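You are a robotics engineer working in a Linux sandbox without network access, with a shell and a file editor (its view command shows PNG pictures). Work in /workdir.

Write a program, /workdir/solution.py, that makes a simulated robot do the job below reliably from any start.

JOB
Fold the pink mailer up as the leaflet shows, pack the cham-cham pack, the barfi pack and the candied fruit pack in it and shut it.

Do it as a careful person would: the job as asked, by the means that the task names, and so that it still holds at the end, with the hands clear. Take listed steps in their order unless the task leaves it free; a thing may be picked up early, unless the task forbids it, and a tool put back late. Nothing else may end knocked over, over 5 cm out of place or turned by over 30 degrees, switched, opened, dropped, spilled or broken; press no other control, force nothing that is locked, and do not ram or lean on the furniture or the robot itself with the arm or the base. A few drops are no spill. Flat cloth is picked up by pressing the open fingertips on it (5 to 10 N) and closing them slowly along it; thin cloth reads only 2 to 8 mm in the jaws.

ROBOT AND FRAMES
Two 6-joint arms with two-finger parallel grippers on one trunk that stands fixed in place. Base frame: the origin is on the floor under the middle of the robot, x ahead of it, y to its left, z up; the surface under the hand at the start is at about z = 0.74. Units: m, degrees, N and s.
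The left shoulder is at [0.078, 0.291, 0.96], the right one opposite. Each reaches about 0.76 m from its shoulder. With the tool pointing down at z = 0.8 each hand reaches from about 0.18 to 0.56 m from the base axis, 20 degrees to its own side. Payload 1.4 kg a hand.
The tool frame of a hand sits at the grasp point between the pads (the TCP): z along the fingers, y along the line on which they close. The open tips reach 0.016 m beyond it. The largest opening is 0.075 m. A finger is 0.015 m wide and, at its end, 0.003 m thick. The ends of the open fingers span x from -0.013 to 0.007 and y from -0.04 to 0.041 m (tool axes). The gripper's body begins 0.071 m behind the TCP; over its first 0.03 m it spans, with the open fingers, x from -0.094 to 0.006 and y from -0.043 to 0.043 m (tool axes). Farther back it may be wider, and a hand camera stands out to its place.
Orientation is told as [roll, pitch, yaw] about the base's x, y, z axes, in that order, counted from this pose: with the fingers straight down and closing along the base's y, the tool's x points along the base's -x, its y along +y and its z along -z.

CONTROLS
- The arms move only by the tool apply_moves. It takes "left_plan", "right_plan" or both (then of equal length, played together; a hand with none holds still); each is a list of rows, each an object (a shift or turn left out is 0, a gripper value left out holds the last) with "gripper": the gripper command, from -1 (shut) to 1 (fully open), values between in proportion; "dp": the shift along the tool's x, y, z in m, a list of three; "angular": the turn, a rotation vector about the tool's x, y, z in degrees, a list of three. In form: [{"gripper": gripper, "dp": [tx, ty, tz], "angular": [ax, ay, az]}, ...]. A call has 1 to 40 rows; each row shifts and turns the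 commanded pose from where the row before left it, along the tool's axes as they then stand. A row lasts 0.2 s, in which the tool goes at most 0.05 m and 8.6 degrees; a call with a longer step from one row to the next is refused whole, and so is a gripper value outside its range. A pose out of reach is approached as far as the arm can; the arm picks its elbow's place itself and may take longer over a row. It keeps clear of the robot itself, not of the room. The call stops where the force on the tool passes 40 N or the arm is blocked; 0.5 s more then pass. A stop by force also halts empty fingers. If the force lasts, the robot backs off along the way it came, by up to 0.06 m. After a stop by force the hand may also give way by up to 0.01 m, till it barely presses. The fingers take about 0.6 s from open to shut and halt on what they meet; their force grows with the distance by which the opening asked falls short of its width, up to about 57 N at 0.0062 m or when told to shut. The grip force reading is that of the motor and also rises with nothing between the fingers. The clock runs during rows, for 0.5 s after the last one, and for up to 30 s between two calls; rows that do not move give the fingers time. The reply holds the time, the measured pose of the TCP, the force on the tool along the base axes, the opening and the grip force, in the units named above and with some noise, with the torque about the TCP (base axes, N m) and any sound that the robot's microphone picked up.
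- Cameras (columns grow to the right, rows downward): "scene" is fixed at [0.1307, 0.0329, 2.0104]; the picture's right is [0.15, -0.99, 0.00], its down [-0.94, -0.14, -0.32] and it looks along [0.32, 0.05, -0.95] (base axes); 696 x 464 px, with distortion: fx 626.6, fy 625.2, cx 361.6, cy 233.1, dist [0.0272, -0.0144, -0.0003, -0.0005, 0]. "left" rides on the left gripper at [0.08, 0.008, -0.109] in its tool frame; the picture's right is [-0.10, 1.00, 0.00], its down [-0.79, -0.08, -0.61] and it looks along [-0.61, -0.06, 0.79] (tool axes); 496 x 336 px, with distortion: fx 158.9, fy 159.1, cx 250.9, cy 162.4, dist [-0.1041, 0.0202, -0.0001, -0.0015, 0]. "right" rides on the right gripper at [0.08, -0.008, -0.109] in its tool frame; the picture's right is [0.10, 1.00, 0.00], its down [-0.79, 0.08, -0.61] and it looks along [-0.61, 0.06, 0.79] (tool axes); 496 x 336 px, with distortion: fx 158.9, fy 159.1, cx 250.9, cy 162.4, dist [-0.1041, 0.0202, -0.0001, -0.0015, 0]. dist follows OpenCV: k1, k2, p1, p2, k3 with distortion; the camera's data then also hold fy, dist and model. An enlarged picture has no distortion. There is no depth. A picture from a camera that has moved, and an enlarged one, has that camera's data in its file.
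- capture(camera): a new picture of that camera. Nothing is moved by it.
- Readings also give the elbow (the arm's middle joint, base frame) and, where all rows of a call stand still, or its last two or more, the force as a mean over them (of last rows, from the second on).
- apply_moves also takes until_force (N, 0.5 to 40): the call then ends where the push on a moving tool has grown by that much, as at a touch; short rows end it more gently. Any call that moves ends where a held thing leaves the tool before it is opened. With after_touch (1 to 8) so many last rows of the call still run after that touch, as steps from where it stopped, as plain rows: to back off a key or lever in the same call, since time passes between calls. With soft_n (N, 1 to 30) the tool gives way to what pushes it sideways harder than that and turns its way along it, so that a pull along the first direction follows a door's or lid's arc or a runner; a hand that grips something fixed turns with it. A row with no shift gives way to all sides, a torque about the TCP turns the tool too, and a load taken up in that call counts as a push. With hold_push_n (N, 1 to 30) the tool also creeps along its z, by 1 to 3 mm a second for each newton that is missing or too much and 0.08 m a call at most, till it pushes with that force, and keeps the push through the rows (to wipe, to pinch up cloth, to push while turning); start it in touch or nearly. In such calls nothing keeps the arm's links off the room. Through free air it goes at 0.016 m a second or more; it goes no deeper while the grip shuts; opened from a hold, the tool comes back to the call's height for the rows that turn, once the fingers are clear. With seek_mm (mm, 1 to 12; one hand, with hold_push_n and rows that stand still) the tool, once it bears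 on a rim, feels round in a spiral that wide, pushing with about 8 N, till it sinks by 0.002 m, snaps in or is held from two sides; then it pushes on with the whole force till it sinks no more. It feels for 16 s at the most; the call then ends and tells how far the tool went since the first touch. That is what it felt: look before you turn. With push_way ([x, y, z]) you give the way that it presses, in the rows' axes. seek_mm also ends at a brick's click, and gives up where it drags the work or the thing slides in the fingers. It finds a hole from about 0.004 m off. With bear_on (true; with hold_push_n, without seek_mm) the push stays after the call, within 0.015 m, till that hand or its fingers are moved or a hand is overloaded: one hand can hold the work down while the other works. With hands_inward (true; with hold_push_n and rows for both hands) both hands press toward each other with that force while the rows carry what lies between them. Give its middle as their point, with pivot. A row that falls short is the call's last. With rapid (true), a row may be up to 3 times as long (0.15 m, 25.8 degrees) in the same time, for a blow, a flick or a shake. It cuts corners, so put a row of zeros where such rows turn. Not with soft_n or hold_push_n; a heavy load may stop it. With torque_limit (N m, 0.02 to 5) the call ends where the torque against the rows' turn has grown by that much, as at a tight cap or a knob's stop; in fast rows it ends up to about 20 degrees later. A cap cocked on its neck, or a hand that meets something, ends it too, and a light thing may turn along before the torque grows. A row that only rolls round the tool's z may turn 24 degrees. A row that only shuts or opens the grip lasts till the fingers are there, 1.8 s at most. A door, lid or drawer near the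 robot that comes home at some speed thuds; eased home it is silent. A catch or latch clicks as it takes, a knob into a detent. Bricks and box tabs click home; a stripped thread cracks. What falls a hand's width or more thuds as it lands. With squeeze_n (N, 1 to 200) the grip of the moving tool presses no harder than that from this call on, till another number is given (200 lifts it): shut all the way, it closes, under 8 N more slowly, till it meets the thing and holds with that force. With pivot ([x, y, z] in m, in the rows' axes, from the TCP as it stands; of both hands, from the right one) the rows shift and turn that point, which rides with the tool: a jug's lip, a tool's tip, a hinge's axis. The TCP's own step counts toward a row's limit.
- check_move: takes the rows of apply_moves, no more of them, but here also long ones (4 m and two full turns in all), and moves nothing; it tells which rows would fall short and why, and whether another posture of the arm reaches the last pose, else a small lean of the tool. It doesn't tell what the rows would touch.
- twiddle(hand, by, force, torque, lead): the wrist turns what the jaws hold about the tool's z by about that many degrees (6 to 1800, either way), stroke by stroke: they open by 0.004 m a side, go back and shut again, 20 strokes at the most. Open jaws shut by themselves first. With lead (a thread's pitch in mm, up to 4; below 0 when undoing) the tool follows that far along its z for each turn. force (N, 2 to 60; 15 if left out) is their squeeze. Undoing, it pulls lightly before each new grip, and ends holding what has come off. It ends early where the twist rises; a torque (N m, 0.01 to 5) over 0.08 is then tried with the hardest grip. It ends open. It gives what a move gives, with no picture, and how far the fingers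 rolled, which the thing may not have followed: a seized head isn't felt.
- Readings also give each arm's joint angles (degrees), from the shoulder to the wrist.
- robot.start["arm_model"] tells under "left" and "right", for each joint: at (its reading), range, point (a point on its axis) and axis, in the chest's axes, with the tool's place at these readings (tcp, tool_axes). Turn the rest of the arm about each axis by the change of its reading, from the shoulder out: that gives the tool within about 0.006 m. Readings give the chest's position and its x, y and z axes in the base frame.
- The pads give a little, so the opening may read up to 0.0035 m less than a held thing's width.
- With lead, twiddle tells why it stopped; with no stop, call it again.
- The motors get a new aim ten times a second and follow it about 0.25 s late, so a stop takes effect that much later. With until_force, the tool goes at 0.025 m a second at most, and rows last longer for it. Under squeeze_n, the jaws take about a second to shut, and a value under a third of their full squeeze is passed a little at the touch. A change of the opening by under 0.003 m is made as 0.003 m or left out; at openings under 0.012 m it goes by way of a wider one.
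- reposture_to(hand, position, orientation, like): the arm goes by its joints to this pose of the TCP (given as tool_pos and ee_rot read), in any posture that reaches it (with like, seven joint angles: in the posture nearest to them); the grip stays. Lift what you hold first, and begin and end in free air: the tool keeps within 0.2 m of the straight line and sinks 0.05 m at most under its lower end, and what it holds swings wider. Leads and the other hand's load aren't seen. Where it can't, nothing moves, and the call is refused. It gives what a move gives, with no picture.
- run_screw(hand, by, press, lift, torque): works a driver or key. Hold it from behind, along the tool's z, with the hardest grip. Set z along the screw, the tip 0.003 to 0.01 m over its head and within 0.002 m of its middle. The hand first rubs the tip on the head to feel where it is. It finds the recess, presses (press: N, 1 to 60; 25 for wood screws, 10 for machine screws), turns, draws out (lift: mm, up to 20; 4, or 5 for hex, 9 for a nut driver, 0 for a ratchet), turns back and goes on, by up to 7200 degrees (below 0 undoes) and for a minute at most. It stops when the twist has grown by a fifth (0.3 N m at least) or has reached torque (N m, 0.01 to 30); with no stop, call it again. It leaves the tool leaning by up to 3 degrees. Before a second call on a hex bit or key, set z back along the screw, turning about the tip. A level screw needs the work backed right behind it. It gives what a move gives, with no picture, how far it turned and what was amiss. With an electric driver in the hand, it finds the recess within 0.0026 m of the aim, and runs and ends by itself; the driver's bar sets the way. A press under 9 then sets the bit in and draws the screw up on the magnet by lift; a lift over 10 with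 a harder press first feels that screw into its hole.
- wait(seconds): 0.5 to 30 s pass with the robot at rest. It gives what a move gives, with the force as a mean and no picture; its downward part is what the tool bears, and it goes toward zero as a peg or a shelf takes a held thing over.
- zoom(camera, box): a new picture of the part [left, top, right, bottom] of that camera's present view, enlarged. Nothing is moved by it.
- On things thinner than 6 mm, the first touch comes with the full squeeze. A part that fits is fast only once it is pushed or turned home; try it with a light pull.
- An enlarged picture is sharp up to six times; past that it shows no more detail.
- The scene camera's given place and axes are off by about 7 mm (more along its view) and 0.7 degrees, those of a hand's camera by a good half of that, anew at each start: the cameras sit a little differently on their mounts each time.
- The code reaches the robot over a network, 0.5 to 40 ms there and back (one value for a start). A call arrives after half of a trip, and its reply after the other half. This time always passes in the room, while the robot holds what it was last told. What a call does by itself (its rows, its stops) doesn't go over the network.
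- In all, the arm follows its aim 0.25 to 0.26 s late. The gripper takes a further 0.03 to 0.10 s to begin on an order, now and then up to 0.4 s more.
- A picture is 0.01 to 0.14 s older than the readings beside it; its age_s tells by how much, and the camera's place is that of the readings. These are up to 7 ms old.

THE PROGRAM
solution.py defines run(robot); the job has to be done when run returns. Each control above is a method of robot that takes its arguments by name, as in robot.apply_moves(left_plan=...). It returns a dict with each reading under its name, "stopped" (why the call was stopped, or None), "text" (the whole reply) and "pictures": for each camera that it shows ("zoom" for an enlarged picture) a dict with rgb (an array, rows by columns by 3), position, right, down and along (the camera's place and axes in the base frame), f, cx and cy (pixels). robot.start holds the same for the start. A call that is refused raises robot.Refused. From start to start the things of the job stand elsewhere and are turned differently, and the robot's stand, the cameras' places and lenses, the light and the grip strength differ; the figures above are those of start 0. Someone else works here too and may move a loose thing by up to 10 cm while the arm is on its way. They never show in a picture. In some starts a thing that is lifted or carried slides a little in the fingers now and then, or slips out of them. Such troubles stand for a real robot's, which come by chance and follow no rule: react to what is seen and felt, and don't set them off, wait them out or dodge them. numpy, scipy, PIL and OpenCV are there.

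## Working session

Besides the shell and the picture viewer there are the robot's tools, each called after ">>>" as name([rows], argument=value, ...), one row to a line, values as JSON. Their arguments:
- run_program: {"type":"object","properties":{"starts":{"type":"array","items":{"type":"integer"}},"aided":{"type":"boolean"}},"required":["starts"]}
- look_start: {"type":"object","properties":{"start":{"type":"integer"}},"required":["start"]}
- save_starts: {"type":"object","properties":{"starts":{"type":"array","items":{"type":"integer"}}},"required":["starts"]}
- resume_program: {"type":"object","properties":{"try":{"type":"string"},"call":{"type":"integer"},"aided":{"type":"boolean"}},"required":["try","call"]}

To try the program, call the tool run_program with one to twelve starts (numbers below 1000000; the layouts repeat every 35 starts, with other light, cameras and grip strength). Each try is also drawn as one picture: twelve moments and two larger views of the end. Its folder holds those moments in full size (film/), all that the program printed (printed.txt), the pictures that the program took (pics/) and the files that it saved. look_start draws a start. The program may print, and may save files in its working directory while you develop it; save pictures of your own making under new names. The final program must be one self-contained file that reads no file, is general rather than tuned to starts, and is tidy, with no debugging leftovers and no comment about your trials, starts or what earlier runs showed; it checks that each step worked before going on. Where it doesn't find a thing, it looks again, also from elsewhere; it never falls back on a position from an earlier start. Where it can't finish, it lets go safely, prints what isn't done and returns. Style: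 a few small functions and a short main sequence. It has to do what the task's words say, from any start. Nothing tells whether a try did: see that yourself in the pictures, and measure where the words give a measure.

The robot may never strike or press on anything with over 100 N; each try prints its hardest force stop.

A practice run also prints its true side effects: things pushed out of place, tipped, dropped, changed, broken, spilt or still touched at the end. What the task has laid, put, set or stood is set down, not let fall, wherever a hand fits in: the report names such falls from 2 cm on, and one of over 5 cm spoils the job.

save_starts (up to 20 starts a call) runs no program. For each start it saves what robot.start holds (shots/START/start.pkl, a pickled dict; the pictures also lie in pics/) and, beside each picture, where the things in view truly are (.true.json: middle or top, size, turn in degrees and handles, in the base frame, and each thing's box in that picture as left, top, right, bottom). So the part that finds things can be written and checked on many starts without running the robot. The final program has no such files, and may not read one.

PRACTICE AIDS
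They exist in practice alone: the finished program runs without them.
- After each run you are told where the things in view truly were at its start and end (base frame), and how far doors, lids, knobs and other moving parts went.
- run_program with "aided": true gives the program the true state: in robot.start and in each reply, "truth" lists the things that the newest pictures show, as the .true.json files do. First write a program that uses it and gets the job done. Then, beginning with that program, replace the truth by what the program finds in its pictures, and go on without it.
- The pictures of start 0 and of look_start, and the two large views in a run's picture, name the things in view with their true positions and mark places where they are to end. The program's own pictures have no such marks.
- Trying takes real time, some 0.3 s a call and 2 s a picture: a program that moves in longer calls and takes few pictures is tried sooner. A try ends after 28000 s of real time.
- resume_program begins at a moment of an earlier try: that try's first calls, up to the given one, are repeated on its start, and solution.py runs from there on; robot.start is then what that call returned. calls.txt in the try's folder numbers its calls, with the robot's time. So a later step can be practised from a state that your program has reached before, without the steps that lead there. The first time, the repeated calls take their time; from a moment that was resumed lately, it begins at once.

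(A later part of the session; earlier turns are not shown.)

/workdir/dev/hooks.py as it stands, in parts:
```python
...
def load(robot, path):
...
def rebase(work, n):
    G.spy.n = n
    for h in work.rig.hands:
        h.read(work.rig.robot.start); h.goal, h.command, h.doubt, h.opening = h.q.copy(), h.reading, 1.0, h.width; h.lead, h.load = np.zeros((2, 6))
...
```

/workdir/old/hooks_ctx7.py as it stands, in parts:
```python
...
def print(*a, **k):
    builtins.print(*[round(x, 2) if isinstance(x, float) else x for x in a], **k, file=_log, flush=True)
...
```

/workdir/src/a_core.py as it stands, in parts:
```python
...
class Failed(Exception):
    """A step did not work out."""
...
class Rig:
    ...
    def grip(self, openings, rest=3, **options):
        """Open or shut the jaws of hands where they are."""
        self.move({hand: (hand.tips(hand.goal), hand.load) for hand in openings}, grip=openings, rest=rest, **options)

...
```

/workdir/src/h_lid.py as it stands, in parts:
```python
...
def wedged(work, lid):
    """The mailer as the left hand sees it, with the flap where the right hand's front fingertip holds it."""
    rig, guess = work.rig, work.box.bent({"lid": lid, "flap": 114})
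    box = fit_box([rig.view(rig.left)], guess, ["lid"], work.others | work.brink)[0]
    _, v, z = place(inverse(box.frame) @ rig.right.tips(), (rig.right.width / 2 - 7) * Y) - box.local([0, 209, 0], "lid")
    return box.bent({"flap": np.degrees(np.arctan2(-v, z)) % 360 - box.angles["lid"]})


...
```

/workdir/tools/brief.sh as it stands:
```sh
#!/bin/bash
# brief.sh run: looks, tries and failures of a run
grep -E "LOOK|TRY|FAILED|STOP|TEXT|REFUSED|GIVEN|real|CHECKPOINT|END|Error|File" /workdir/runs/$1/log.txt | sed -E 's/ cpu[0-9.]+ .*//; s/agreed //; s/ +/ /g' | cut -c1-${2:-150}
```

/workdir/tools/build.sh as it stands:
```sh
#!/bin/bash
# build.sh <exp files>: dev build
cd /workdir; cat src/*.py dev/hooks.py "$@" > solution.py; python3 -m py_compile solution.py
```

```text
truly, at the end (base frame, m): pink mailer right wall top middle [0.461, -0.096, 0.799], turned to 91.5 degrees (shut 90.0, open 0.0); pink mailer left wall top middle [0.461, 0.074, 0.799], turned to 93.1 degrees (shut 90.0, open 0.0); pink mailer right outer wall middle [0.461, -0.1, 0.771], turned to 89.5 degrees (shut 90.0, open 0.0); pink mailer right lid wing middle [0.462, -0.088, 0.776], turned to 91.5 degrees (shut 90.0, open 0.0); pink mailer right inner wall middle [0.461, -0.093, 0.771], turned to 87.8 degrees (shut 90.0, open 0.0); pink mailer left outer wall middle [0.461, 0.077, 0.771], turned to 89.5 degrees (shut 90.0, open 0.0); pink mailer left lid wing middle [0.462, 0.065, 0.776], turned to 91.2 degrees (shut 90.0, open 0.0); pink mailer left inner wall middle [0.461, 0.07, 0.771], turned to 86.2 degrees (shut 90.0, open 0.0); pink mailer lid middle [0.461, -0.011, 0.797], turned to 91.3 degrees (shut 90.0, open 0.0); brass pillar sleeve middle [0.374, -0.427, 0.789], turned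 -90.0 degrees; pink mailer front wall middle [0.409, -0.011, 0.77], turned to 89.1 degrees (shut 90.0, open 0.0); pink mailer tuck flap middle [0.412, -0.011, 0.769], turned to 88.2 degrees (shut 90.0, open 0.0); steel leg sleeve middle [0.322, -0.427, 0.773], turned -90.0 degrees; pink mailer back wall middle [0.512, -0.011, 0.771], turned to 91.3 degrees (shut 90.0, open 0.0); brass pillar sleeve middle [0.374, -0.482, 0.789], turned -90.0 degrees; steel leg sleeve middle [0.322, -0.482, 0.773], turned -90.0 degrees
truly, parts that move: pink mailer right wall top turns from 90 (shut) to 0 (open) degrees: -0 at the start, -0 to 93.6 on the way, 91.5 at the end; pink mailer right inner wall turns from 90 (shut) to 0 (open) degrees: -0 at the start, -0 to 111.1 on the way, 87.8 at the end; pink mailer right front ear turns from 90 (shut) to 0 (open) degrees: -0 at the start, -17.7 to 155.1 on the way, 89.4 at the end; pink mailer right outer wall turns from 90 (shut) to 0 (open) degrees: -0 at the start, -0 to 90.5 on the way, 89.5 at the end; pink mailer right back ear turns from 90 (shut) to 0 (open) degrees: 0 at the start, 0 to 163 on the way, 89.5 at the end; pink mailer front wall turns from 90 (shut) to 0 (open) degrees: 0 at the start, -0.1 to 142.7 on the way, 89.1 at the end; pink mailer tuck flap turns from 90 (shut) to 0 (open) degrees: -0 at the start, -0.5 to 125.7 on the way, 88.2 at the end; pink mailer lid turns from 90 (shut) to 0 (open) degrees: -0 at the start, -1.3 to 91.4 on the way, 91.3 at the end

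start 144: the program ran to its end; ended at 740 s after 338 calls; force stops 0; side effects: none; picture: runs/102_start144/film.png
truly, at the start (base frame, m): pink mailer middle [0.413, -0.038, 0.741], turned -68.0 degrees; cham-cham pack middle [0.364, -0.327, 0.752], turned 31.0 degrees; pink mailer inside top [0.416, -0.036, 0.743], turned -68.0 degrees; barfi pack middle [0.533, 0.194, 0.75], turned 72.0 degrees; candied fruit pack middle [0.507, -0.348, 0.75], turned 49.0 degrees; pink mailer left wall top middle [0.356, 0.101, 0.741], turned to -0.0 degrees (shut 90.0, open 0.0); pink mailer left outer wall middle [0.368, 0.071, 0.741], turned to -0.0 degrees (shut 90.0, open 0.0); pink mailer left front ear middle [0.299, 0.032, 0.741], turned to -0.0 degrees (shut 90.0, open 0.0); pink mailer left inner wall middle [0.344, 0.13, 0.741], turned to -0.0 degrees (shut 90.0, open 0.0); pink mailer right front ear middle [0.38, -0.167, 0.741], turned to -0.0 degrees (shut 90.0, open 0.0); pink mailer left back ear middle [0.445, 0.091, 0.741], turned to 0.0 degrees (shut 90.0, open 0.0); pink mailer front wall middle [0.338, -0.068, 0.741], turned to 0.0 degrees (shut 90.0, open 0.0); steel leg sleeve middle [0.372, -0.427, 0.773], turned -90.0 degrees; brass pillar sleeve middle [0.424, -0.427, 0.789], turned -90.0 degrees; pink mailer back wall middle [0.487, -0.007, 0.741], turned to -0.0 degrees (shut 90.0, open 0.0); pink mailer right wall top middle [0.469, -0.177, 0.741], turned to -0.0 degrees (shut 90.0, open 0.0)
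truly, at the end (base frame, m): pink mailer right wall top middle [0.45, -0.106, 0.799], turned to 92.2 degrees (shut 90.0, open 0.0); pink mailer left wall top middle [0.454, 0.064, 0.799], turned to 93.1 degrees (shut 90.0, open 0.0); pink mailer right outer wall middle [0.45, -0.11, 0.771], turned to 89.5 degrees (shut 90.0, open 0.0); pink mailer right lid wing middle [0.452, -0.098, 0.776], turned to 92.0 degrees (shut 90.0, open 0.0); pink mailer right inner wall middle [0.45, -0.103, 0.771], turned to 87.1 degrees (shut 90.0, open 0.0); pink mailer left outer wall middle [0.454, 0.067, 0.771], turned to 89.5 degrees (shut 90.0, open 0.0); pink mailer left lid wing middle [0.454, 0.055, 0.776], turned to 91.3 degrees (shut 90.0, open 0.0); pink mailer left inner wall middle [0.453, 0.06, 0.771], turned to 86.1 degrees (shut 90.0, open 0.0); brass pillar sleeve middle [0.424, -0.427, 0.789], turned -90.0 degrees; pink mailer lid middle [0.452, -0.021, 0.797], turned to 91.3 degrees (shut 90.0, open 0.0); steel leg sleeve middle [0.372, -0.427, 0.773], turned -90.0 degrees; pink mailer front wall middle [0.4, -0.02, 0.77], turned to 89.1 degrees (shut 90.0, open 0.0); pink mailer tuck flap middle [0.403, -0.02, 0.769], turned to 88.2 degrees (shut 90.0, open 0.0); pink mailer back wall middle [0.503, -0.022, 0.771], turned to 91.3 degrees (shut 90.0, open 0.0); brass pillar sleeve middle [0.424, -0.482, 0.789], turned -90.0 degrees; steel leg sleeve middle [0.372, -0.482, 0.773], turned -90.0 degrees
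truly, parts that move: pink mailer left wall top turns from 90 (shut) to 0 (open) degrees: -0 at the start, -0 to 97.6 on the way, 93.1 at the end; pink mailer left outer wall turns from 90 (shut) to 0 (open) degrees: -0 at the start, -0 to 90.4 on the way, 89.5 at the end; pink mailer left front ear turns from 90 (shut) to 0 (open) degrees: -0 at the start, -18 to 156.4 on the way, 89.4 at the end; pink mailer left inner wall turns from 90 (shut) to 0 (open) degrees: -0 at the start, -0 to 110.6 on the way, 86.1 at the end; pink mailer right front ear turns from 90 (shut) to 0 (open) degrees: -0 at the start, -18 to 153.9 on the way, 89.4 at the end; pink mailer left back ear turns from 90 (shut) to 0 (open) degrees: 0 at the start, 0 to 161.3 on the way, 89.5 at the end; pink mailer front wall turns from 90 (shut) to 0 (open) degrees: 0 at the start, 0 to 142.8 on the way, 89.1 at the end; pink mailer back wall turns from 90 (shut) to 0 (open) degrees: -0 at the start, -0 to 91.3 on the way, 91.3 at the end

start 145: the program ran to its end; ended at 745 s after 347 calls; force stops 0; side effects: none; picture: runs/102_start145/film.png
truly, at the start (base frame, m): pink mailer middle [0.369, 0.021, 0.741], turned -51.0 degrees; cham-cham pack middle [0.406, -0.297, 0.752], turned -169.0 degrees; pink mailer inside top [0.373, 0.023, 0.743], turned -51.0 degrees; barfi pack middle [0.303, 0.25, 0.75], turned -108.0 degrees; candied fruit pack middle [0.604, -0.27, 0.75], turned -76.0 degrees; pink mailer left outer wall middle [0.296, 0.112, 0.741], turned to -0.0 degrees (shut 90.0, open 0.0); pink mailer left wall top middle [0.275, 0.137, 0.741], turned to -0.0 degrees (shut 90.0, open 0.0); pink mailer left back ear middle [0.364, 0.154, 0.741],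 turned to 0.0 degrees (shut 90.0, open 0.0); steel leg sleeve middle [0.322, -0.482, 0.773], turned -90.0 degrees; steel leg sleeve middle [0.322, -0.427, 0.773], turned -90.0 degrees; steel leg sleeve middle [0.322, -0.537, 0.773], turned -90.0 degrees; pink mailer left inner wall middle [0.256, 0.162, 0.741], turned to -0.0 degrees (shut 90.0, open 0.0); pink mailer left front ear middle [0.24, 0.055, 0.741], turned to -0.0 degrees (shut 90.0, open 0.0); brass pillar sleeve middle [0.374, -0.482, 0.789], turned -90.0 degrees; brass pillar sleeve middle [0.374, -0.427, 0.789], turned -90.0 degrees; brass pillar sleeve middle [0.374, -0.537, 0.789], turned -90.0 degrees
truly, at the end (base frame, m): pink mailer right wall top middle [0.472, -0.094, 0.799], turned to 91.7 degrees (shut 90.0, open 0.0); pink mailer left wall top middle [0.471, 0.076, 0.799], turned to 93.3 degrees (shut 90.0, open 0.0); pink mailer right outer wall middle [0.472, -0.097, 0.771], turned to 89.5 degrees (shut 90.0, open 0.0); pink mailer right lid wing middle [0.473, -0.085, 0.776], turned to 92.9 degrees (shut 90.0, open 0.0); pink mailer left outer wall middle [0.471, 0.08, 0.771], turned to 89.5 degrees (shut 90.0, open 0.0); pink mailer right inner wall middle [0.472, -0.09, 0.771], turned to 87.6 degrees (shut 90.0, open 0.0); pink mailer left lid wing middle [0.472, 0.068, 0.776], turned to 91.5 degrees (shut 90.0, open 0.0); pink mailer left inner wall middle [0.471, 0.073, 0.771], turned to 86.0 degrees (shut 90.0, open 0.0); brass pillar sleeve middle [0.374, -0.427, 0.789], turned -90.0 degrees; pink mailer lid middle [0.472, -0.009, 0.797], turned to 91.3 degrees (shut 90.0, open 0.0); pink mailer front wall middle [0.419, -0.009, 0.77], turned to 89.1 degrees (shut 90.0, open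 0.0); steel leg sleeve middle [0.322, -0.427, 0.773], turned -90.0 degrees; pink mailer back wall middle [0.522, -0.009, 0.771], turned to 91.3 degrees (shut 90.0, open 0.0); brass pillar sleeve middle [0.374, -0.482, 0.789], turned -90.0 degrees; steel leg sleeve middle [0.322, -0.482, 0.773], turned -90.0 degrees; brass pillar sleeve middle [0.374, -0.537, 0.789], turned -90.0 degrees
truly, parts that move: pink mailer left outer wall turns from 90 (shut) to 0 (open) degrees: -0 at the start, -0 to 90.4 on the way, 89.5 at the end; pink mailer left wall top turns from 90 (shut) to 0 (open) degrees: -0 at the start, -0 to 97.4 on the way, 93.3 at the end; pink mailer left back ear turns from 90 (shut) to 0 (open) degrees: 0 at the start, 0 to 162.6 on the way, 89.4 at the end; pink mailer left inner wall turns from 90 (shut) to 0 (open) degrees: -0 at the start, -0 to 110.7 on the way, 86 at the end; pink mailer left front ear turns from 90 (shut) to 0 (open) degrees: -0 at the start, -13.4 to 155.9 on the way, 89.4 at the end; pink mailer left lid wing turns from 90 (shut) to 0 (open) degrees: 0 at the start, -0.3 to 167.2 on the way, 91.5 at the end; pink mailer right front ear turns from 90 (shut) to 0 (open) degrees: -0 at the start, -13.4 to 154 on the way, 89.4 at the end; pink mailer right inner wall turns from 90 (shut) to 0 (open) degrees: -0 at the start, -0 to 111.3 on the way, 87.6 at the end

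start 146: the program ran to its end; ended at 793 s after 359 calls; force stops 0; side effects: none; picture: runs/102_start146/film.png
truly, at the start (base frame, m): pink mailer middle [0.404, 0.012, 0.741], turned -19.0 degrees; cham-cham pack middle [0.4, -0.165, 0.752], turned 75.0 degrees; pink mailer inside top [0.406, 0.016, 0.743], turned -19.0 degrees; barfi pack middle [0.414, 0.311, 0.75], turned -128.0 degrees; candied fruit pack middle [0.603, -0.171, 0.75], turned 109.0 degrees; pink mailer left back ear middle [0.329, 0.122, 0.741], turned to 0.0 degrees (shut 90.0, open 0.0); pink mailer left lid wing middle [0.365, 0.195, 0.741], turned to 0.0 degrees (shut 90.0, open 0.0); pink mailer left outer wall middle [0.293, 0.051, 0.741], turned to -0.0 degrees (shut 90.0, open 0.0); pink mailer left wall top middle [0.263, 0.062, 0.741], turned to -0.0 degrees (shut 90.0, open 0.0); pink mailer left inner wall middle [0.233, 0.072, 0.741], turned to -0.0 degrees (shut 90.0, open 0.0); pink mailer back wall middle [0.431, 0.088, 0.741], turned to -0.0 degrees (shut 90.0, open 0.0); pink mailer lid middle [0.457, 0.162, 0.741], turned to -0.0 degrees (shut 90.0, open 0.0); pink mailer front wall middle [0.377, -0.064, 0.741], turned to 0.0 degrees (shut 90.0, open 0.0); pink mailer left front ear middle [0.277, -0.027, 0.741], turned to -0.0 degrees (shut 90.0, open 0.0); pink mailer tuck flap middle [0.482, 0.233, 0.741], turned to -0.0 degrees (shut 90.0, open 0.0); pink mailer right front ear middle [0.479, -0.098, 0.741], turned to -0.0 degrees (shut 90.0, open 0.0)
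truly, at the end (base frame, m): brass pillar sleeve middle [0.374, -0.327, 0.789], turned -90.0 degrees; pink mailer right wall top middle [0.471, -0.107, 0.799], turned to 92.0 degrees (shut 90.0, open 0.0); pink mailer left wall top middle [0.474, 0.063, 0.799], turned to 93.4 degrees (shut 90.0, open 0.0); steel leg sleeve middle [0.322, -0.327, 0.773], turned -90.0 degrees; pink mailer left outer wall middle [0.474, 0.067, 0.771], turned to 89.5 degrees (shut 90.0, open 0.0); pink mailer right outer wall middle [0.471, -0.11, 0.771], turned to 89.5 degrees (shut 90.0, open 0.0); brass pillar sleeve middle [0.374, -0.382, 0.789], turned -90.0 degrees; pink mailer right lid wing middle [0.472, -0.099, 0.776], turned to 90.4 degrees (shut 90.0, open 0.0); pink mailer left lid wing middle [0.474, 0.055, 0.776], turned to 91.0 degrees (shut 90.0, open 0.0); pink mailer right inner wall middle [0.471, -0.103, 0.771], turned to 87.3 degrees (shut 90.0, open 0.0); pink mailer left inner wall middle [0.474, 0.06, 0.771], turned to 85.9 degrees (shut 90.0, open 0.0); steel leg sleeve middle [0.322, -0.382, 0.773], turned -90.0 degrees; brass pillar sleeve middle [0.374, -0.437, 0.789], turned -90.0 degrees; pink mailer lid middle [0.473, -0.022, 0.797], turned to 91.4 degrees (shut 90.0, open 0.0); pink mailer front wall middle [0.42, -0.021, 0.77], turned to 89.1 degrees (shut 90.0, open 0.0); peg board middle [0.348, -0.407, 0.754], turned -90.0 degrees
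truly, parts that move: pink mailer left back ear turns from 90 (shut) to 0 (open) degrees: 0 at the start, 0 to 166.6 on the way, 89.5 at the end; pink mailer left lid wing turns from 90 (shut) to 0 (open) degrees: 0 at the start, -0.1 to 166.1 on the way, 91 at the end; pink mailer left outer wall turns from 90 (shut) to 0 (open) degrees: -0 at the start, -0 to 90.4 on the way, 89.5 at the end; pink mailer left wall top turns from 90 (shut) to 0 (open) degrees: -0 at the start, -0 to 94.7 on the way, 93.4 at the end; pink mailer left inner wall turns from 90 (shut) to 0 (open) degrees: -0 at the start, -0 to 111.6 on the way, 85.9 at the end; pink mailer back wall turns from 90 (shut) to 0 (open) degrees: -0 at the start, -0 to 91.3 on the way, 91.3 at the end; pink mailer lid turns from 90 (shut) to 0 (open) degrees: -0 at the start, -0.7 to 91.4 on the way, 91.4 at the end; pink mailer front wall turns from 90 (shut) to 0 (open) degrees: 0 at the start, 0 to 141.2 on the way, 89.1 at the end

start 147: the program ran to its end; ended at 747 s after 339 calls; force stops 0; side effects: none; picture: runs/102_start147/film.png
truly, at the start (base frame, m): pink mailer middle [0.303, -0.181, 0.741], turned -62.0 degrees; cham-cham pack middle [0.28, -0.388, 0.752], turned 30.0 degrees; pink mailer inside top [0.307, -0.179, 0.743], turned -62.0 degrees; barfi pack middle [0.349, 0.21, 0.75], turned 77.0 degrees; candied fruit pack middle [0.522, -0.27, 0.75], turned -12.0 degrees; pink mailer right outer wall middle [0.359, -0.285, 0.741], turned to -0.0 degrees (shut 90.0, open 0.0); pink mailer left wall top middle [0.232, -0.049, 0.741], turned to -0.0 degrees (shut 90.0, open 0.0); pink mailer right wall top middle [0.374, -0.313, 0.741], turned to -0.0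 degrees (shut 90.0, open 0.0); pink mailer right front ear middle [0.285, -0.313, 0.741], turned to -0.0 degrees (shut 90.0, open 0.0); pink mailer left inner wall middle [0.217, -0.021, 0.741], turned to -0.0 degrees (shut 90.0, open 0.0); pink mailer left back ear middle [0.322, -0.049, 0.741], turned to 0.0 degrees (shut 90.0, open 0.0); pink mailer left outer wall middle [0.248, -0.078, 0.741], turned to -0.0 degrees (shut 90.0, open 0.0); pink mailer right inner wall middle [0.389, -0.341, 0.741], turned to -0.0 degrees (shut 90.0, open 0.0); brass pillar sleeve middle [0.324, -0.477, 0.789], turned -90.0 degrees; pink mailer right back ear middle [0.424, -0.238, 0.741], turned to 0.0 degrees (shut 90.0, open 0.0); pink mailer left lid wing middle [0.398, -0.019, 0.741], turned to 0.0 degrees (shut 90.0, open 0.0)
truly, at the end (base frame, m): pink mailer right wall top middle [0.44, -0.102, 0.799], turned to 92.0 degrees (shut 90.0, open 0.0); pink mailer left wall top middle [0.442, 0.068, 0.799], turned to 93.0 degrees (shut 90.0, open 0.0); pink mailer right outer wall middle [0.44, -0.105, 0.771], turned to 89.5 degrees (shut 90.0, open 0.0); pink mailer right lid wing middle [0.441, -0.093, 0.776], turned to 92.1 degrees (shut 90.0, open 0.0); pink mailer right inner wall middle [0.44, -0.098, 0.771], turned to 87.3 degrees (shut 90.0, open 0.0); pink mailer left outer wall middle [0.442, 0.072, 0.771], turned to 89.5 degrees (shut 90.0, open 0.0); pink mailer left lid wing middle [0.443, 0.059, 0.776], turned to 91.9 degrees (shut 90.0, open 0.0); pink mailer left inner wall middle [0.442, 0.065, 0.771], turned to 86.3 degrees (shut 90.0, open 0.0); pink mailer lid middle [0.441, -0.017, 0.797], turned to 91.4 degrees (shut 90.0, open 0.0); pink mailer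 front wall middle [0.389, -0.016, 0.77], turned to 89.2 degrees (shut 90.0, open 0.0); brass pillar sleeve middle [0.324, -0.477, 0.789], turned -90.0 degrees; steel leg sleeve middle [0.272, -0.477, 0.773], turned -90.0 degrees; brass pillar sleeve middle [0.324, -0.532, 0.789], turned -90.0 degrees; mailer leaflet middle [0.71, -0.033, 0.877], turned -74.0 degrees; steel leg sleeve middle [0.272, -0.532, 0.773], turned -90.0 degrees; almond pot middle [0.433, 0.545, 0.758], turned -81.0 degrees
truly, parts that move: pink mailer right outer wall turns from 90 (shut) to 0 (open) degrees: -0 at the start, -0 to 90.4 on the way, 89.5 at the end; pink mailer left wall top turns from 90 (shut) to 0 (open) degrees: -0 at the start, -0 to 98.6 on the way, 93 at the end; pink mailer right wall top turns from 90 (shut) to 0 (open) degrees: -0 at the start, -0 to 93.6 on the way, 92 at the end; pink mailer right front ear turns from 90 (shut) to 0 (open) degrees: -0 at the start, -14 to 155.2 on the way, 89.4 at the end; pink mailer left inner wall turns from 90 (shut) to 0 (open) degrees: -0 at the start, -0 to 111 on the way, 86.3 at the end; pink mailer left back ear turns from 90 (shut) to 0 (open) degrees: 0 at the start, 0 to 159.7 on the way, 89.5 at the end; pink mailer left outer wall turns from 90 (shut) to 0 (open) degrees: -0 at the start, -0 to 90.5 on the way, 89.5 at the end; pink mailer right inner wall turns from 90 (shut) to 0 (open) degrees: -0 at the start, -0 to 111.1 on the way, 87.3 at the end
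```

```bash
cd /workdir; cmp solution.py old/final_102.py && echo same; cat runs/102_*/printed.txt | wc -c; grep -il "thud" runs/102_*/calls.txt; python3 - <<'EOF'
import glob,cv2,numpy as np,os,json
rows=[]
for d in sorted(glob.glob('runs/102_*')):
    R=sorted(glob.glob(d+'/pics/*_right.png'))
    nums=[int(os.path.basename(f)[:3]) for f in R]
    k=max(i for i in range(1,len(nums)) if nums[i]-nums[i-1]>10)
    print(d[-3:],nums[-8:])
    def crop(f):
        j=json.load(open(f[:-4]+'.json')); im=cv2.imread(f)
        p=np.array([0.455,-0.01,0.79])-np.array(j['position']); z=p@j['along']; f_=j.get('f',j.get('fx'))
        u,v=int(j['cx']+f_*(p@j['right'])/z),int(j['cy']+f_*(p@j['down'])/z)
        im=np.pad(im,((80,80),(80,80),(0,0)))
        return cv2.resize(im[v+80-62:v+80+62,u+80-62:u+80+62],(186,186),interpolation=cv2.INTER_CUBIC)
    t=np.hstack([crop(R[k-2]),crop(R[-1])]); cv2.putText(t,d[-3:],(4,18),0,0.6,(0,255,255),2); rows.append(t)
rows+=[rows[0]*0]*2
cv2.imwrite('/tmp/m.png',np.vstack([np.hstack(rows[i:i+4]) for i in range(0,12,4)]))
EOF
```

```text
same
0
140 [351, 361, 365, 383, 386, 399, 402, 418]
141 [347, 359, 362, 380, 383, 396, 399, 417]
142 [307, 317, 320, 339, 342, 355, 358, 375]
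143 [310, 320, 323, 342, 345, 358, 361, 379]
144 [318, 329, 332, 350, 354, 366, 370, 386]
145 [328, 339, 342, 360, 364, 376, 380, 396]
146 [343, 353, 356, 375, 378, 391, 394, 411]
147 [317, 329, 332, 351, 354, 367, 370, 388]
193 [335, 347, 350, 368, 371, 384, 387, 402]
197 [337, 348, 351, 369, 372, 385, 388, 408]
```

View /tmp/m.png

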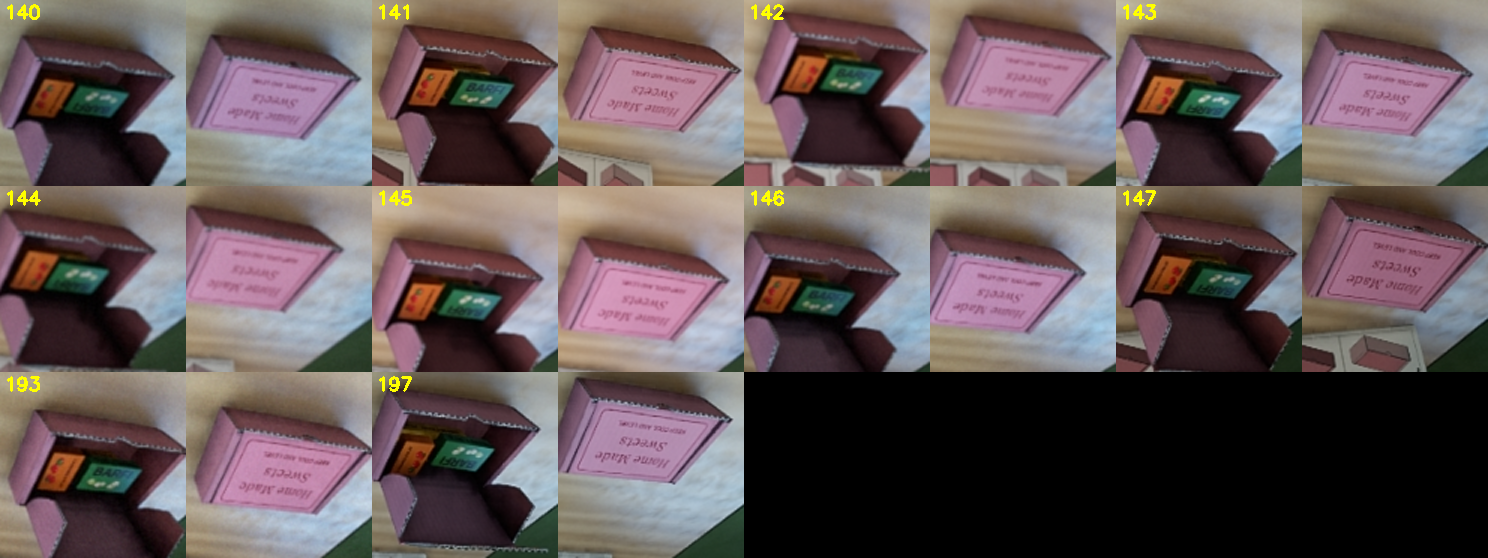

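```bash
cd /workdir; cat > dev/x.py <<'EOF'
_tuck0, _run0 = tuck_in, run
def tuck_in(work, nearer):
    if nearer or RESUME[0] != '100_start162': return _tuck0(work, nearer)
    rebase(work, 325)
    work.box = wedged(work, 22)
    work.rig.grip({work.rig.right: 72})
    raise Failed("the flap does not go in")
def run(robot):
    global RESUME
    RESUME = ('100_start162', 'shut_lid') if robot.start['clock'] > 500 else ('100_start158', 'fold_front')
    _run0(robot)
EOF
tools/build.sh dev/x.py
```

```text
(no output)
```

>>> resume_program(try="100_start162", call=325, aided=true)

```text
start 162: the program ran to its end; ended at 768 s after 30 calls; force stops 0; side effects: none; picture: runs/103_start162/film.png
truly, at the start (base frame, m): pink mailer middle [0.406, -0.029, 0.741], turned -66.0 degrees; cham-cham pack middle [0.472, -0.318, 0.752], turned -83.0 degrees; pink mailer inside top [0.409, -0.028, 0.743], turned -66.0 degrees; barfi pack middle [0.42, 0.261, 0.75], turned -99.0 degrees; candied fruit pack middle [0.394, -0.246, 0.75], turned 13.0 degrees; pink mailer left front ear middle [0.29, 0.037, 0.741], turned to -0.0 degrees (shut 90.0, open 0.0); pink mailer right front ear middle [0.376, -0.159, 0.741], turned to -0.0 degrees (shut 90.0, open 0.0); pink mailer left wall top middle [0.346, 0.108, 0.741], turned to -0.0 degrees (shut 90.0, open 0.0); pink mailer left outer wall middle [0.359, 0.078, 0.741], turned to -0.0 degrees (shut 90.0, open 0.0); pink mailer left inner wall middle [0.333, 0.137, 0.741], turned to -0.0 degrees (shut 90.0, open 0.0); pink mailer right outer wall middle [0.453, -0.137, 0.741], turned to -0.0 degrees (shut 90.0, open 0.0); pink mailer right wall top middle [0.466, -0.167, 0.741], turned to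 -0.0 degrees (shut 90.0, open 0.0); pink mailer front wall middle [0.332, -0.061, 0.741], turned to 0.0 degrees (shut 90.0, open 0.0); pink mailer right inner wall middle [0.478, -0.196, 0.741], turned to -0.0 degrees (shut 90.0, open 0.0); pink mailer left back ear middle [0.435, 0.101, 0.741], turned to 0.0 degrees (shut 90.0, open 0.0); steel leg sleeve middle [0.372, -0.427, 0.773], turned -90.0 degrees
truly, at the end (base frame, m): pink mailer right wall top middle [0.412, -0.112, 0.799], turned to 91.7 degrees (shut 90.0, open 0.0); pink mailer left wall top middle [0.433, 0.057, 0.799], turned to 94.5 degrees (shut 90.0, open 0.0); pink mailer right outer wall middle [0.412, -0.115, 0.771], turned to 89.5 degrees (shut 90.0, open 0.0); pink mailer right lid wing middle [0.415, -0.102, 0.776], turned to 93.8 degrees (shut 90.0, open 0.0); pink mailer right inner wall middle [0.413, -0.108, 0.771], turned to 87.5 degrees (shut 90.0, open 0.0); pink mailer left outer wall middle [0.434, 0.061, 0.771], turned to 89.5 degrees (shut 90.0, open 0.0); pink mailer left lid wing middle [0.433, 0.048, 0.776], turned to 92.5 degrees (shut 90.0, open 0.0); pink mailer left inner wall middle [0.433, 0.054, 0.771], turned to 84.7 degrees (shut 90.0, open 0.0); brass pillar sleeve middle [0.424, -0.427, 0.789], turned -90.0 degrees; steel leg sleeve middle [0.372, -0.427, 0.773], turned -90.0 degrees; pink mailer lid middle [0.423, -0.027, 0.797], turned to 91.5 degrees (shut 90.0, open 0.0); pink mailer front wall middle [0.371, -0.021, 0.77], turned to 89.3 degrees (shut 90.0, open 0.0); pink mailer tuck flap middle [0.374, -0.021, 0.769], turned to 88.1 degrees (shut 90.0, open 0.0); pink mailer back wall middle [0.473, -0.033, 0.771], turned to 91.2 degrees (shut 90.0,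 open 0.0); brass pillar sleeve middle [0.424, -0.482, 0.789], turned -90.0 degrees; steel leg sleeve middle [0.372, -0.482, 0.773], turned -90.0 degrees
truly, parts that move: pink mailer left front ear turns from 90 (shut) to 0 (open) degrees: -0 at the start, -0 to -0 on the way, -0 at the end; pink mailer right front ear turns from 90 (shut) to 0 (open) degrees: -0 at the start, -0 to -0 on the way, -0 at the end; pink mailer left wall top turns from 90 (shut) to 0 (open) degrees: -0 at the start, -0 to 94.6 on the way, 94.5 at the end; pink mailer left outer wall turns from 90 (shut) to 0 (open) degrees: -0 at the start, -0 to 89.6 on the way, 89.5 at the end; pink mailer left inner wall turns from 90 (shut) to 0 (open) degrees: -0 at the start, -0 to 84.7 on the way, 84.7 at the end; pink mailer right outer wall turns from 90 (shut) to 0 (open) degrees: -0 at the start, -0 to 89.5 on the way, 89.5 at the end; pink mailer right wall top turns from 90 (shut) to 0 (open) degrees: -0 at the start, -0 to 91.8 on the way, 91.7 at the end; pink mailer front wall turns from 90 (shut) to 0 (open) degrees: 0 at the start, 0 to 89.5 on the way, 89.3 at the end
```

>>> resume_program(try="100_start158", call=50, aided=true)

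```text
start 158: the program ran to its end; ended at 773 s after 306 calls; force stops 0; side effects: none; picture: runs/104_start158/film.png
truly, at the start (base frame, m): pink mailer middle [0.44, -0.031, 0.741], turned -71.0 degrees; cham-cham pack middle [0.493, -0.274, 0.752], turned -10.0 degrees; pink mailer inside top [0.444, -0.029, 0.743], turned -71.0 degrees; barfi pack middle [0.422, 0.214, 0.75], turned 179.0 degrees; candied fruit pack middle [0.451, -0.352, 0.75], turned 160.0 degrees; pink mailer left front ear middle [0.331, 0.045, 0.741], turned to -0.0 degrees (shut 90.0, open 0.0); pink mailer right front ear middle [0.4, -0.158, 0.741], turned to -0.0 degrees (shut 90.0, open 0.0); pink mailer front wall middle [0.364, -0.057, 0.741], turned to 0.0 degrees (shut 90.0, open 0.0); pink mailer left outer wall middle [0.402, 0.081, 0.741], turned to -0.0 degrees (shut 90.0, open 0.0); pink mailer left wall top middle [0.392, 0.111, 0.741], turned to -0.0 degrees (shut 90.0, open 0.0); pink mailer left inner wall middle [0.382, 0.141, 0.741], turned to -0.0 degrees (shut 90.0, open 0.0); pink mailer right inner wall middle [0.499, -0.202, 0.741], turned to -0.0 degrees (shut 90.0, open 0.0); pink mailer right wall top middle [0.489, -0.173, 0.741], turned to -0.0 degrees (shut 90.0, open 0.0); brass pillar sleeve middle [0.424, -0.477, 0.789], turned -90.0 degrees; steel leg sleeve middle [0.372, -0.477, 0.773], turned -90.0 degrees; pink mailer right outer wall middle [0.478, -0.142, 0.741], turned to -0.0 degrees (shut 90.0, open 0.0)
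truly, at the end (base frame, m): pink mailer middle [0.462, -0.001, 0.741], turned -88.0 degrees; pink mailer right wall top middle [0.464, -0.086, 0.799], turned to 91.7 degrees (shut 90.0, open 0.0); pink mailer left wall top middle [0.46, 0.084, 0.799], turned to 94.3 degrees (shut 90.0, open 0.0); pink mailer right outer wall middle [0.465, -0.09, 0.771], turned to 89.5 degrees (shut 90.0, open 0.0); pink mailer right lid wing middle [0.465, -0.077, 0.776], turned to 94.3 degrees (shut 90.0, open 0.0); pink mailer right inner wall middle [0.464, -0.083, 0.771], turned to 87.6 degrees (shut 90.0, open 0.0); pink mailer left outer wall middle [0.46, 0.087, 0.771], turned to 89.5 degrees (shut 90.0, open 0.0); pink mailer left lid wing middle [0.461, 0.075, 0.776], turned to 92.5 degrees (shut 90.0, open 0.0); pink mailer left inner wall middle [0.46, 0.08, 0.771], turned to 84.9 degrees (shut 90.0, open 0.0); pink mailer lid middle [0.462, -0.001, 0.797], turned to 91.4 degrees (shut 90.0, open 0.0); pink mailer front wall middle [0.41, -0.003, 0.77], turned to 89.1 degrees (shut 90.0, open 0.0); pink mailer tuck flap middle [0.413, -0.003, 0.769], turned to 88.2 degrees (shut 90.0, open 0.0); pink mailer back wall middle [0.513, 0.0, 0.771], turned to 91.3 degrees (shut 90.0, open 0.0); brass pillar sleeve middle [0.424, -0.477, 0.789], turned -90.0 degrees; steel leg sleeve middle [0.372, -0.477, 0.773], turned -90.0 degrees; brass pillar sleeve middle [0.424, -0.532, 0.789], turned -90.0 degrees
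truly, parts that move: pink mailer left front ear turns from 90 (shut) to 0 (open) degrees: -0 at the start, -14.1 to 153.2 on the way, 89.4 at the end; pink mailer right front ear turns from 90 (shut) to 0 (open) degrees: -0 at the start, -14.1 to 154.4 on the way, 89.4 at the end; pink mailer front wall turns from 90 (shut) to 0 (open) degrees: 0 at the start, 0 to 141.6 on the way, 89.1 at the end; pink mailer left outer wall turns from 90 (shut) to 0 (open) degrees: -0 at the start, -0 to 90.5 on the way, 89.5 at the end; pink mailer left wall top turns from 90 (shut) to 0 (open) degrees: -0 at the start, -0 to 94.5 on the way, 94.3 at the end; pink mailer left inner wall turns from 90 (shut) to 0 (open) degrees: -0 at the start, -0 to 111.1 on the way, 84.9 at the end; pink mailer right inner wall turns from 90 (shut) to 0 (open) degrees: -0 at the start, -0 to 111.1 on the way, 87.6 at the end; pink mailer right wall top turns from 90 (shut) to 0 (open) degrees: -0 at the start, -0 to 93.7 on the way, 91.7 at the end
```

```bash
cd /workdir; cp old/final_102.py solution.py; d=$(ls -d runs/*_start162 | tail -1); echo $d; tools/brief.sh ${d#runs/} 130 | head -30; d=$(ls -d runs/*_start158 | tail -1); echo $d; tools/brief.sh ${d#runs/} 120 | grep -vE "^ TEXT|^ STOP" | head -44; grep -E "^END|GIVEN" $d/log.txt | cut -c1-220
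```

```text
runs/103_start162
CHECKPOINT shut_lid call 320 t 721.3 cpu0
TRY tuck_in 0
LOOK #326 0.77 [449 -9 y-88] moved [ -1. -18.8 0.5] err [-5.1 1.8 0.8] L10/9
FAILED tuck_in Failed the flap does not go in
LOOK #336 0.79 [430 -16 y-94] moved [ 6. -19. -5.8] err [-2.4 2.6 1.3] L6/4 T73/73
LOOK #339 0.84 [433 -18 y-95] moved [ 8.5 -16.5 -6.8] err [-0.2 5.4 0.3] L7/4 T72/73
TRY tuck_in 7
LOOK #344 0.80 [429 -12 y-94] moved [-5.2 -4.2 1. ] err [-5.4 1.1 1.3] L22/21
LOOK #346 0.85 [429 -12 y-95] moved [-0.8 -0.5 -0.6] err [-6.2 0.6 0.7] L35/34
LOOK #348 0.95 [430 -12 y-94] moved [0. 1. 0.2] err [-6.2 1.6 0.9] L50/50
LOOK #350 0.97 [430 -12 y-95] moved [-0. -0.2 -0.2] err [-5.2 1.4 0.7] L74/74
LOOK #355 0.98 [431 -15 y-95] moved [3. 2. 0.] err [-1.2 3.6 0.7] L88/92 T80/88
END 767.9 [428 -16 y-95] F89 B91 L92 T88 rfe89 rbe89 rw94 ro90 rt92 ri88 lfe89 lbe89 lw92 lo90 lt94 li85 chamin[11. 9. 15.]y177 ba
real 63.94 cpu 3.21
runs/104_start158
CHECKPOINT fold_front call 50 t 74.7 cpu1
LOOK #53 0.94 [438 -39 y-72] moved [2. 1.8 0.5] err [2. 1.8 0.8]
TRY drag
LOOK #60 0.93 [431 -6 y-85] moved [6.3 1. 1.2] err [0.5 2.6 0.3]
TRY pry_front
LOOK #69 0.94 [429 -7 y-85] moved [ 0.8 -2.5 0. ] err [1.4 1.1 0.3] F0/10
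TRY pry_front
LOOK #78 0.94 [428 -7 y-85] moved [ 0. -1.5 0. ] err [2.5 0.5 0.3] F0/15
TRY pry_front
LOOK #87 0.94 [427 -8 y-85] moved [ 0.2 -1. 0. ] err [2.8 0.5 0.3] F1/19
TRY pry_front
LOOK #96 0.94 [425 -6 y-85] moved [-2. -1. 0.] err [0.9 0.5 0.7] F2/20
TRY push_front
LOOK #106 0.95 [426 -5 y-85] moved [-0.5 1. 0. ] err [0.3 0.5 0.3] F87/84
CHECKPOINT fold_ears call 106 t 198.6 cpu3
TRY carry [385 0 y-90]
LOOK #115 0.94 [386 -2 y-90] moved [2.2 0.5 0. ] err [ 2.3 -0.4 0.6]
TRY pry right (133.5, 74)
LOOK #124 0.93 [385 2 y-90] moved [-4.5 -0.8 0.2] err [ 1.8 -0.2 0.4] rbe10/12
TRY push_back_ear 1
LOOK #134 0.94 [385 3 y-90] moved [-1. -0. 0.] err [ 0.8 -0.2 0.4] rbe104/96
TRY pry left (-133.5, 74)
LOOK #143 0.94 [385 1 y-90] moved [ 2. 0. -0.4] err [-0.2 -0.2 0.4] lbe10/12
TRY push_back_ear -1
LOOK #153 0.94 [385 -0 y-90] moved [1.5 0.5 0. ] err [1.3 0.3 0.4] lbe102/98
TRY turn_front_ear 1
LOOK #165 0.94 [388 -1 y-89] moved [0.5 3.2 1.5] err [1.8 0.5 0.5] rfe94/92
TRY turn_front_ear -1
LOOK #177 0.95 [391 -1 y-90] moved [ 0. 3. -1.2] err [1.6 1.6 0.7] lfe94/91
CHECKPOINT fold_right_side call 177 t 391.4 cpu7
TRY raise_back
LOOK #190 0.89 [398 -1 y-89] moved [-0.5 -2.5 1. ] err [0.6 0.7 1.2] B88/87
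LOOK #197 0.94 [399 -4 y-92] moved [ 3. 1.5 -2.5] err [ 2.5 2.3 -0.2] B88/87
TRY roll_side 1
LOOK #203 0.82 [397 4 y-89] moved [-7.8 -2. 2.4] err [-2.2 1.3 2.2] B88/87
LOOK #225 0.92 [398 -5 y-91] moved [ 1. -0.8 0.8] err [4.5 1.5 0.5] B89/87 ro98/90
TRY press_top 1
CHECKPOINT fold_left_side call 228 t 489.3 cpu8
TRY hold_right_side
TRY roll_side -1
LOOK #237 0.64 [396 -7 y-95] moved [ 2. -2.2 -4.4] err [ 2.6 0.3 -3.8] B88/87
LOOK #255 0.91 [397 -3 y-90] moved [-2. -1. 1.] err [0.6 0.5 1.1] B90/89 lo94/90
TRY press_top -1
LOOK #261 0.92 [396 -3 y-91] moved [ 0. -1. -0.9] err [ 0.6 -0.5 0.3]
END 772.5 [459 -9 y-89] F89 B91 L91 T88 rfe89 rbe90 rw94 ro90 rt92 ri88 lfe89 lbe90 lw92 lo90 lt94 li85  chamin[ 6. 10. 15.]y-180 barfin[-26.   7.  37.]y-179 candin[45.  7. 37.]y91
```

```bash
cd /workdir && cmp solution.py old/final_102.py && echo same && python3 -m py_compile solution.py && wc -l solution.py
```

```text
same
1826 solution.py
```

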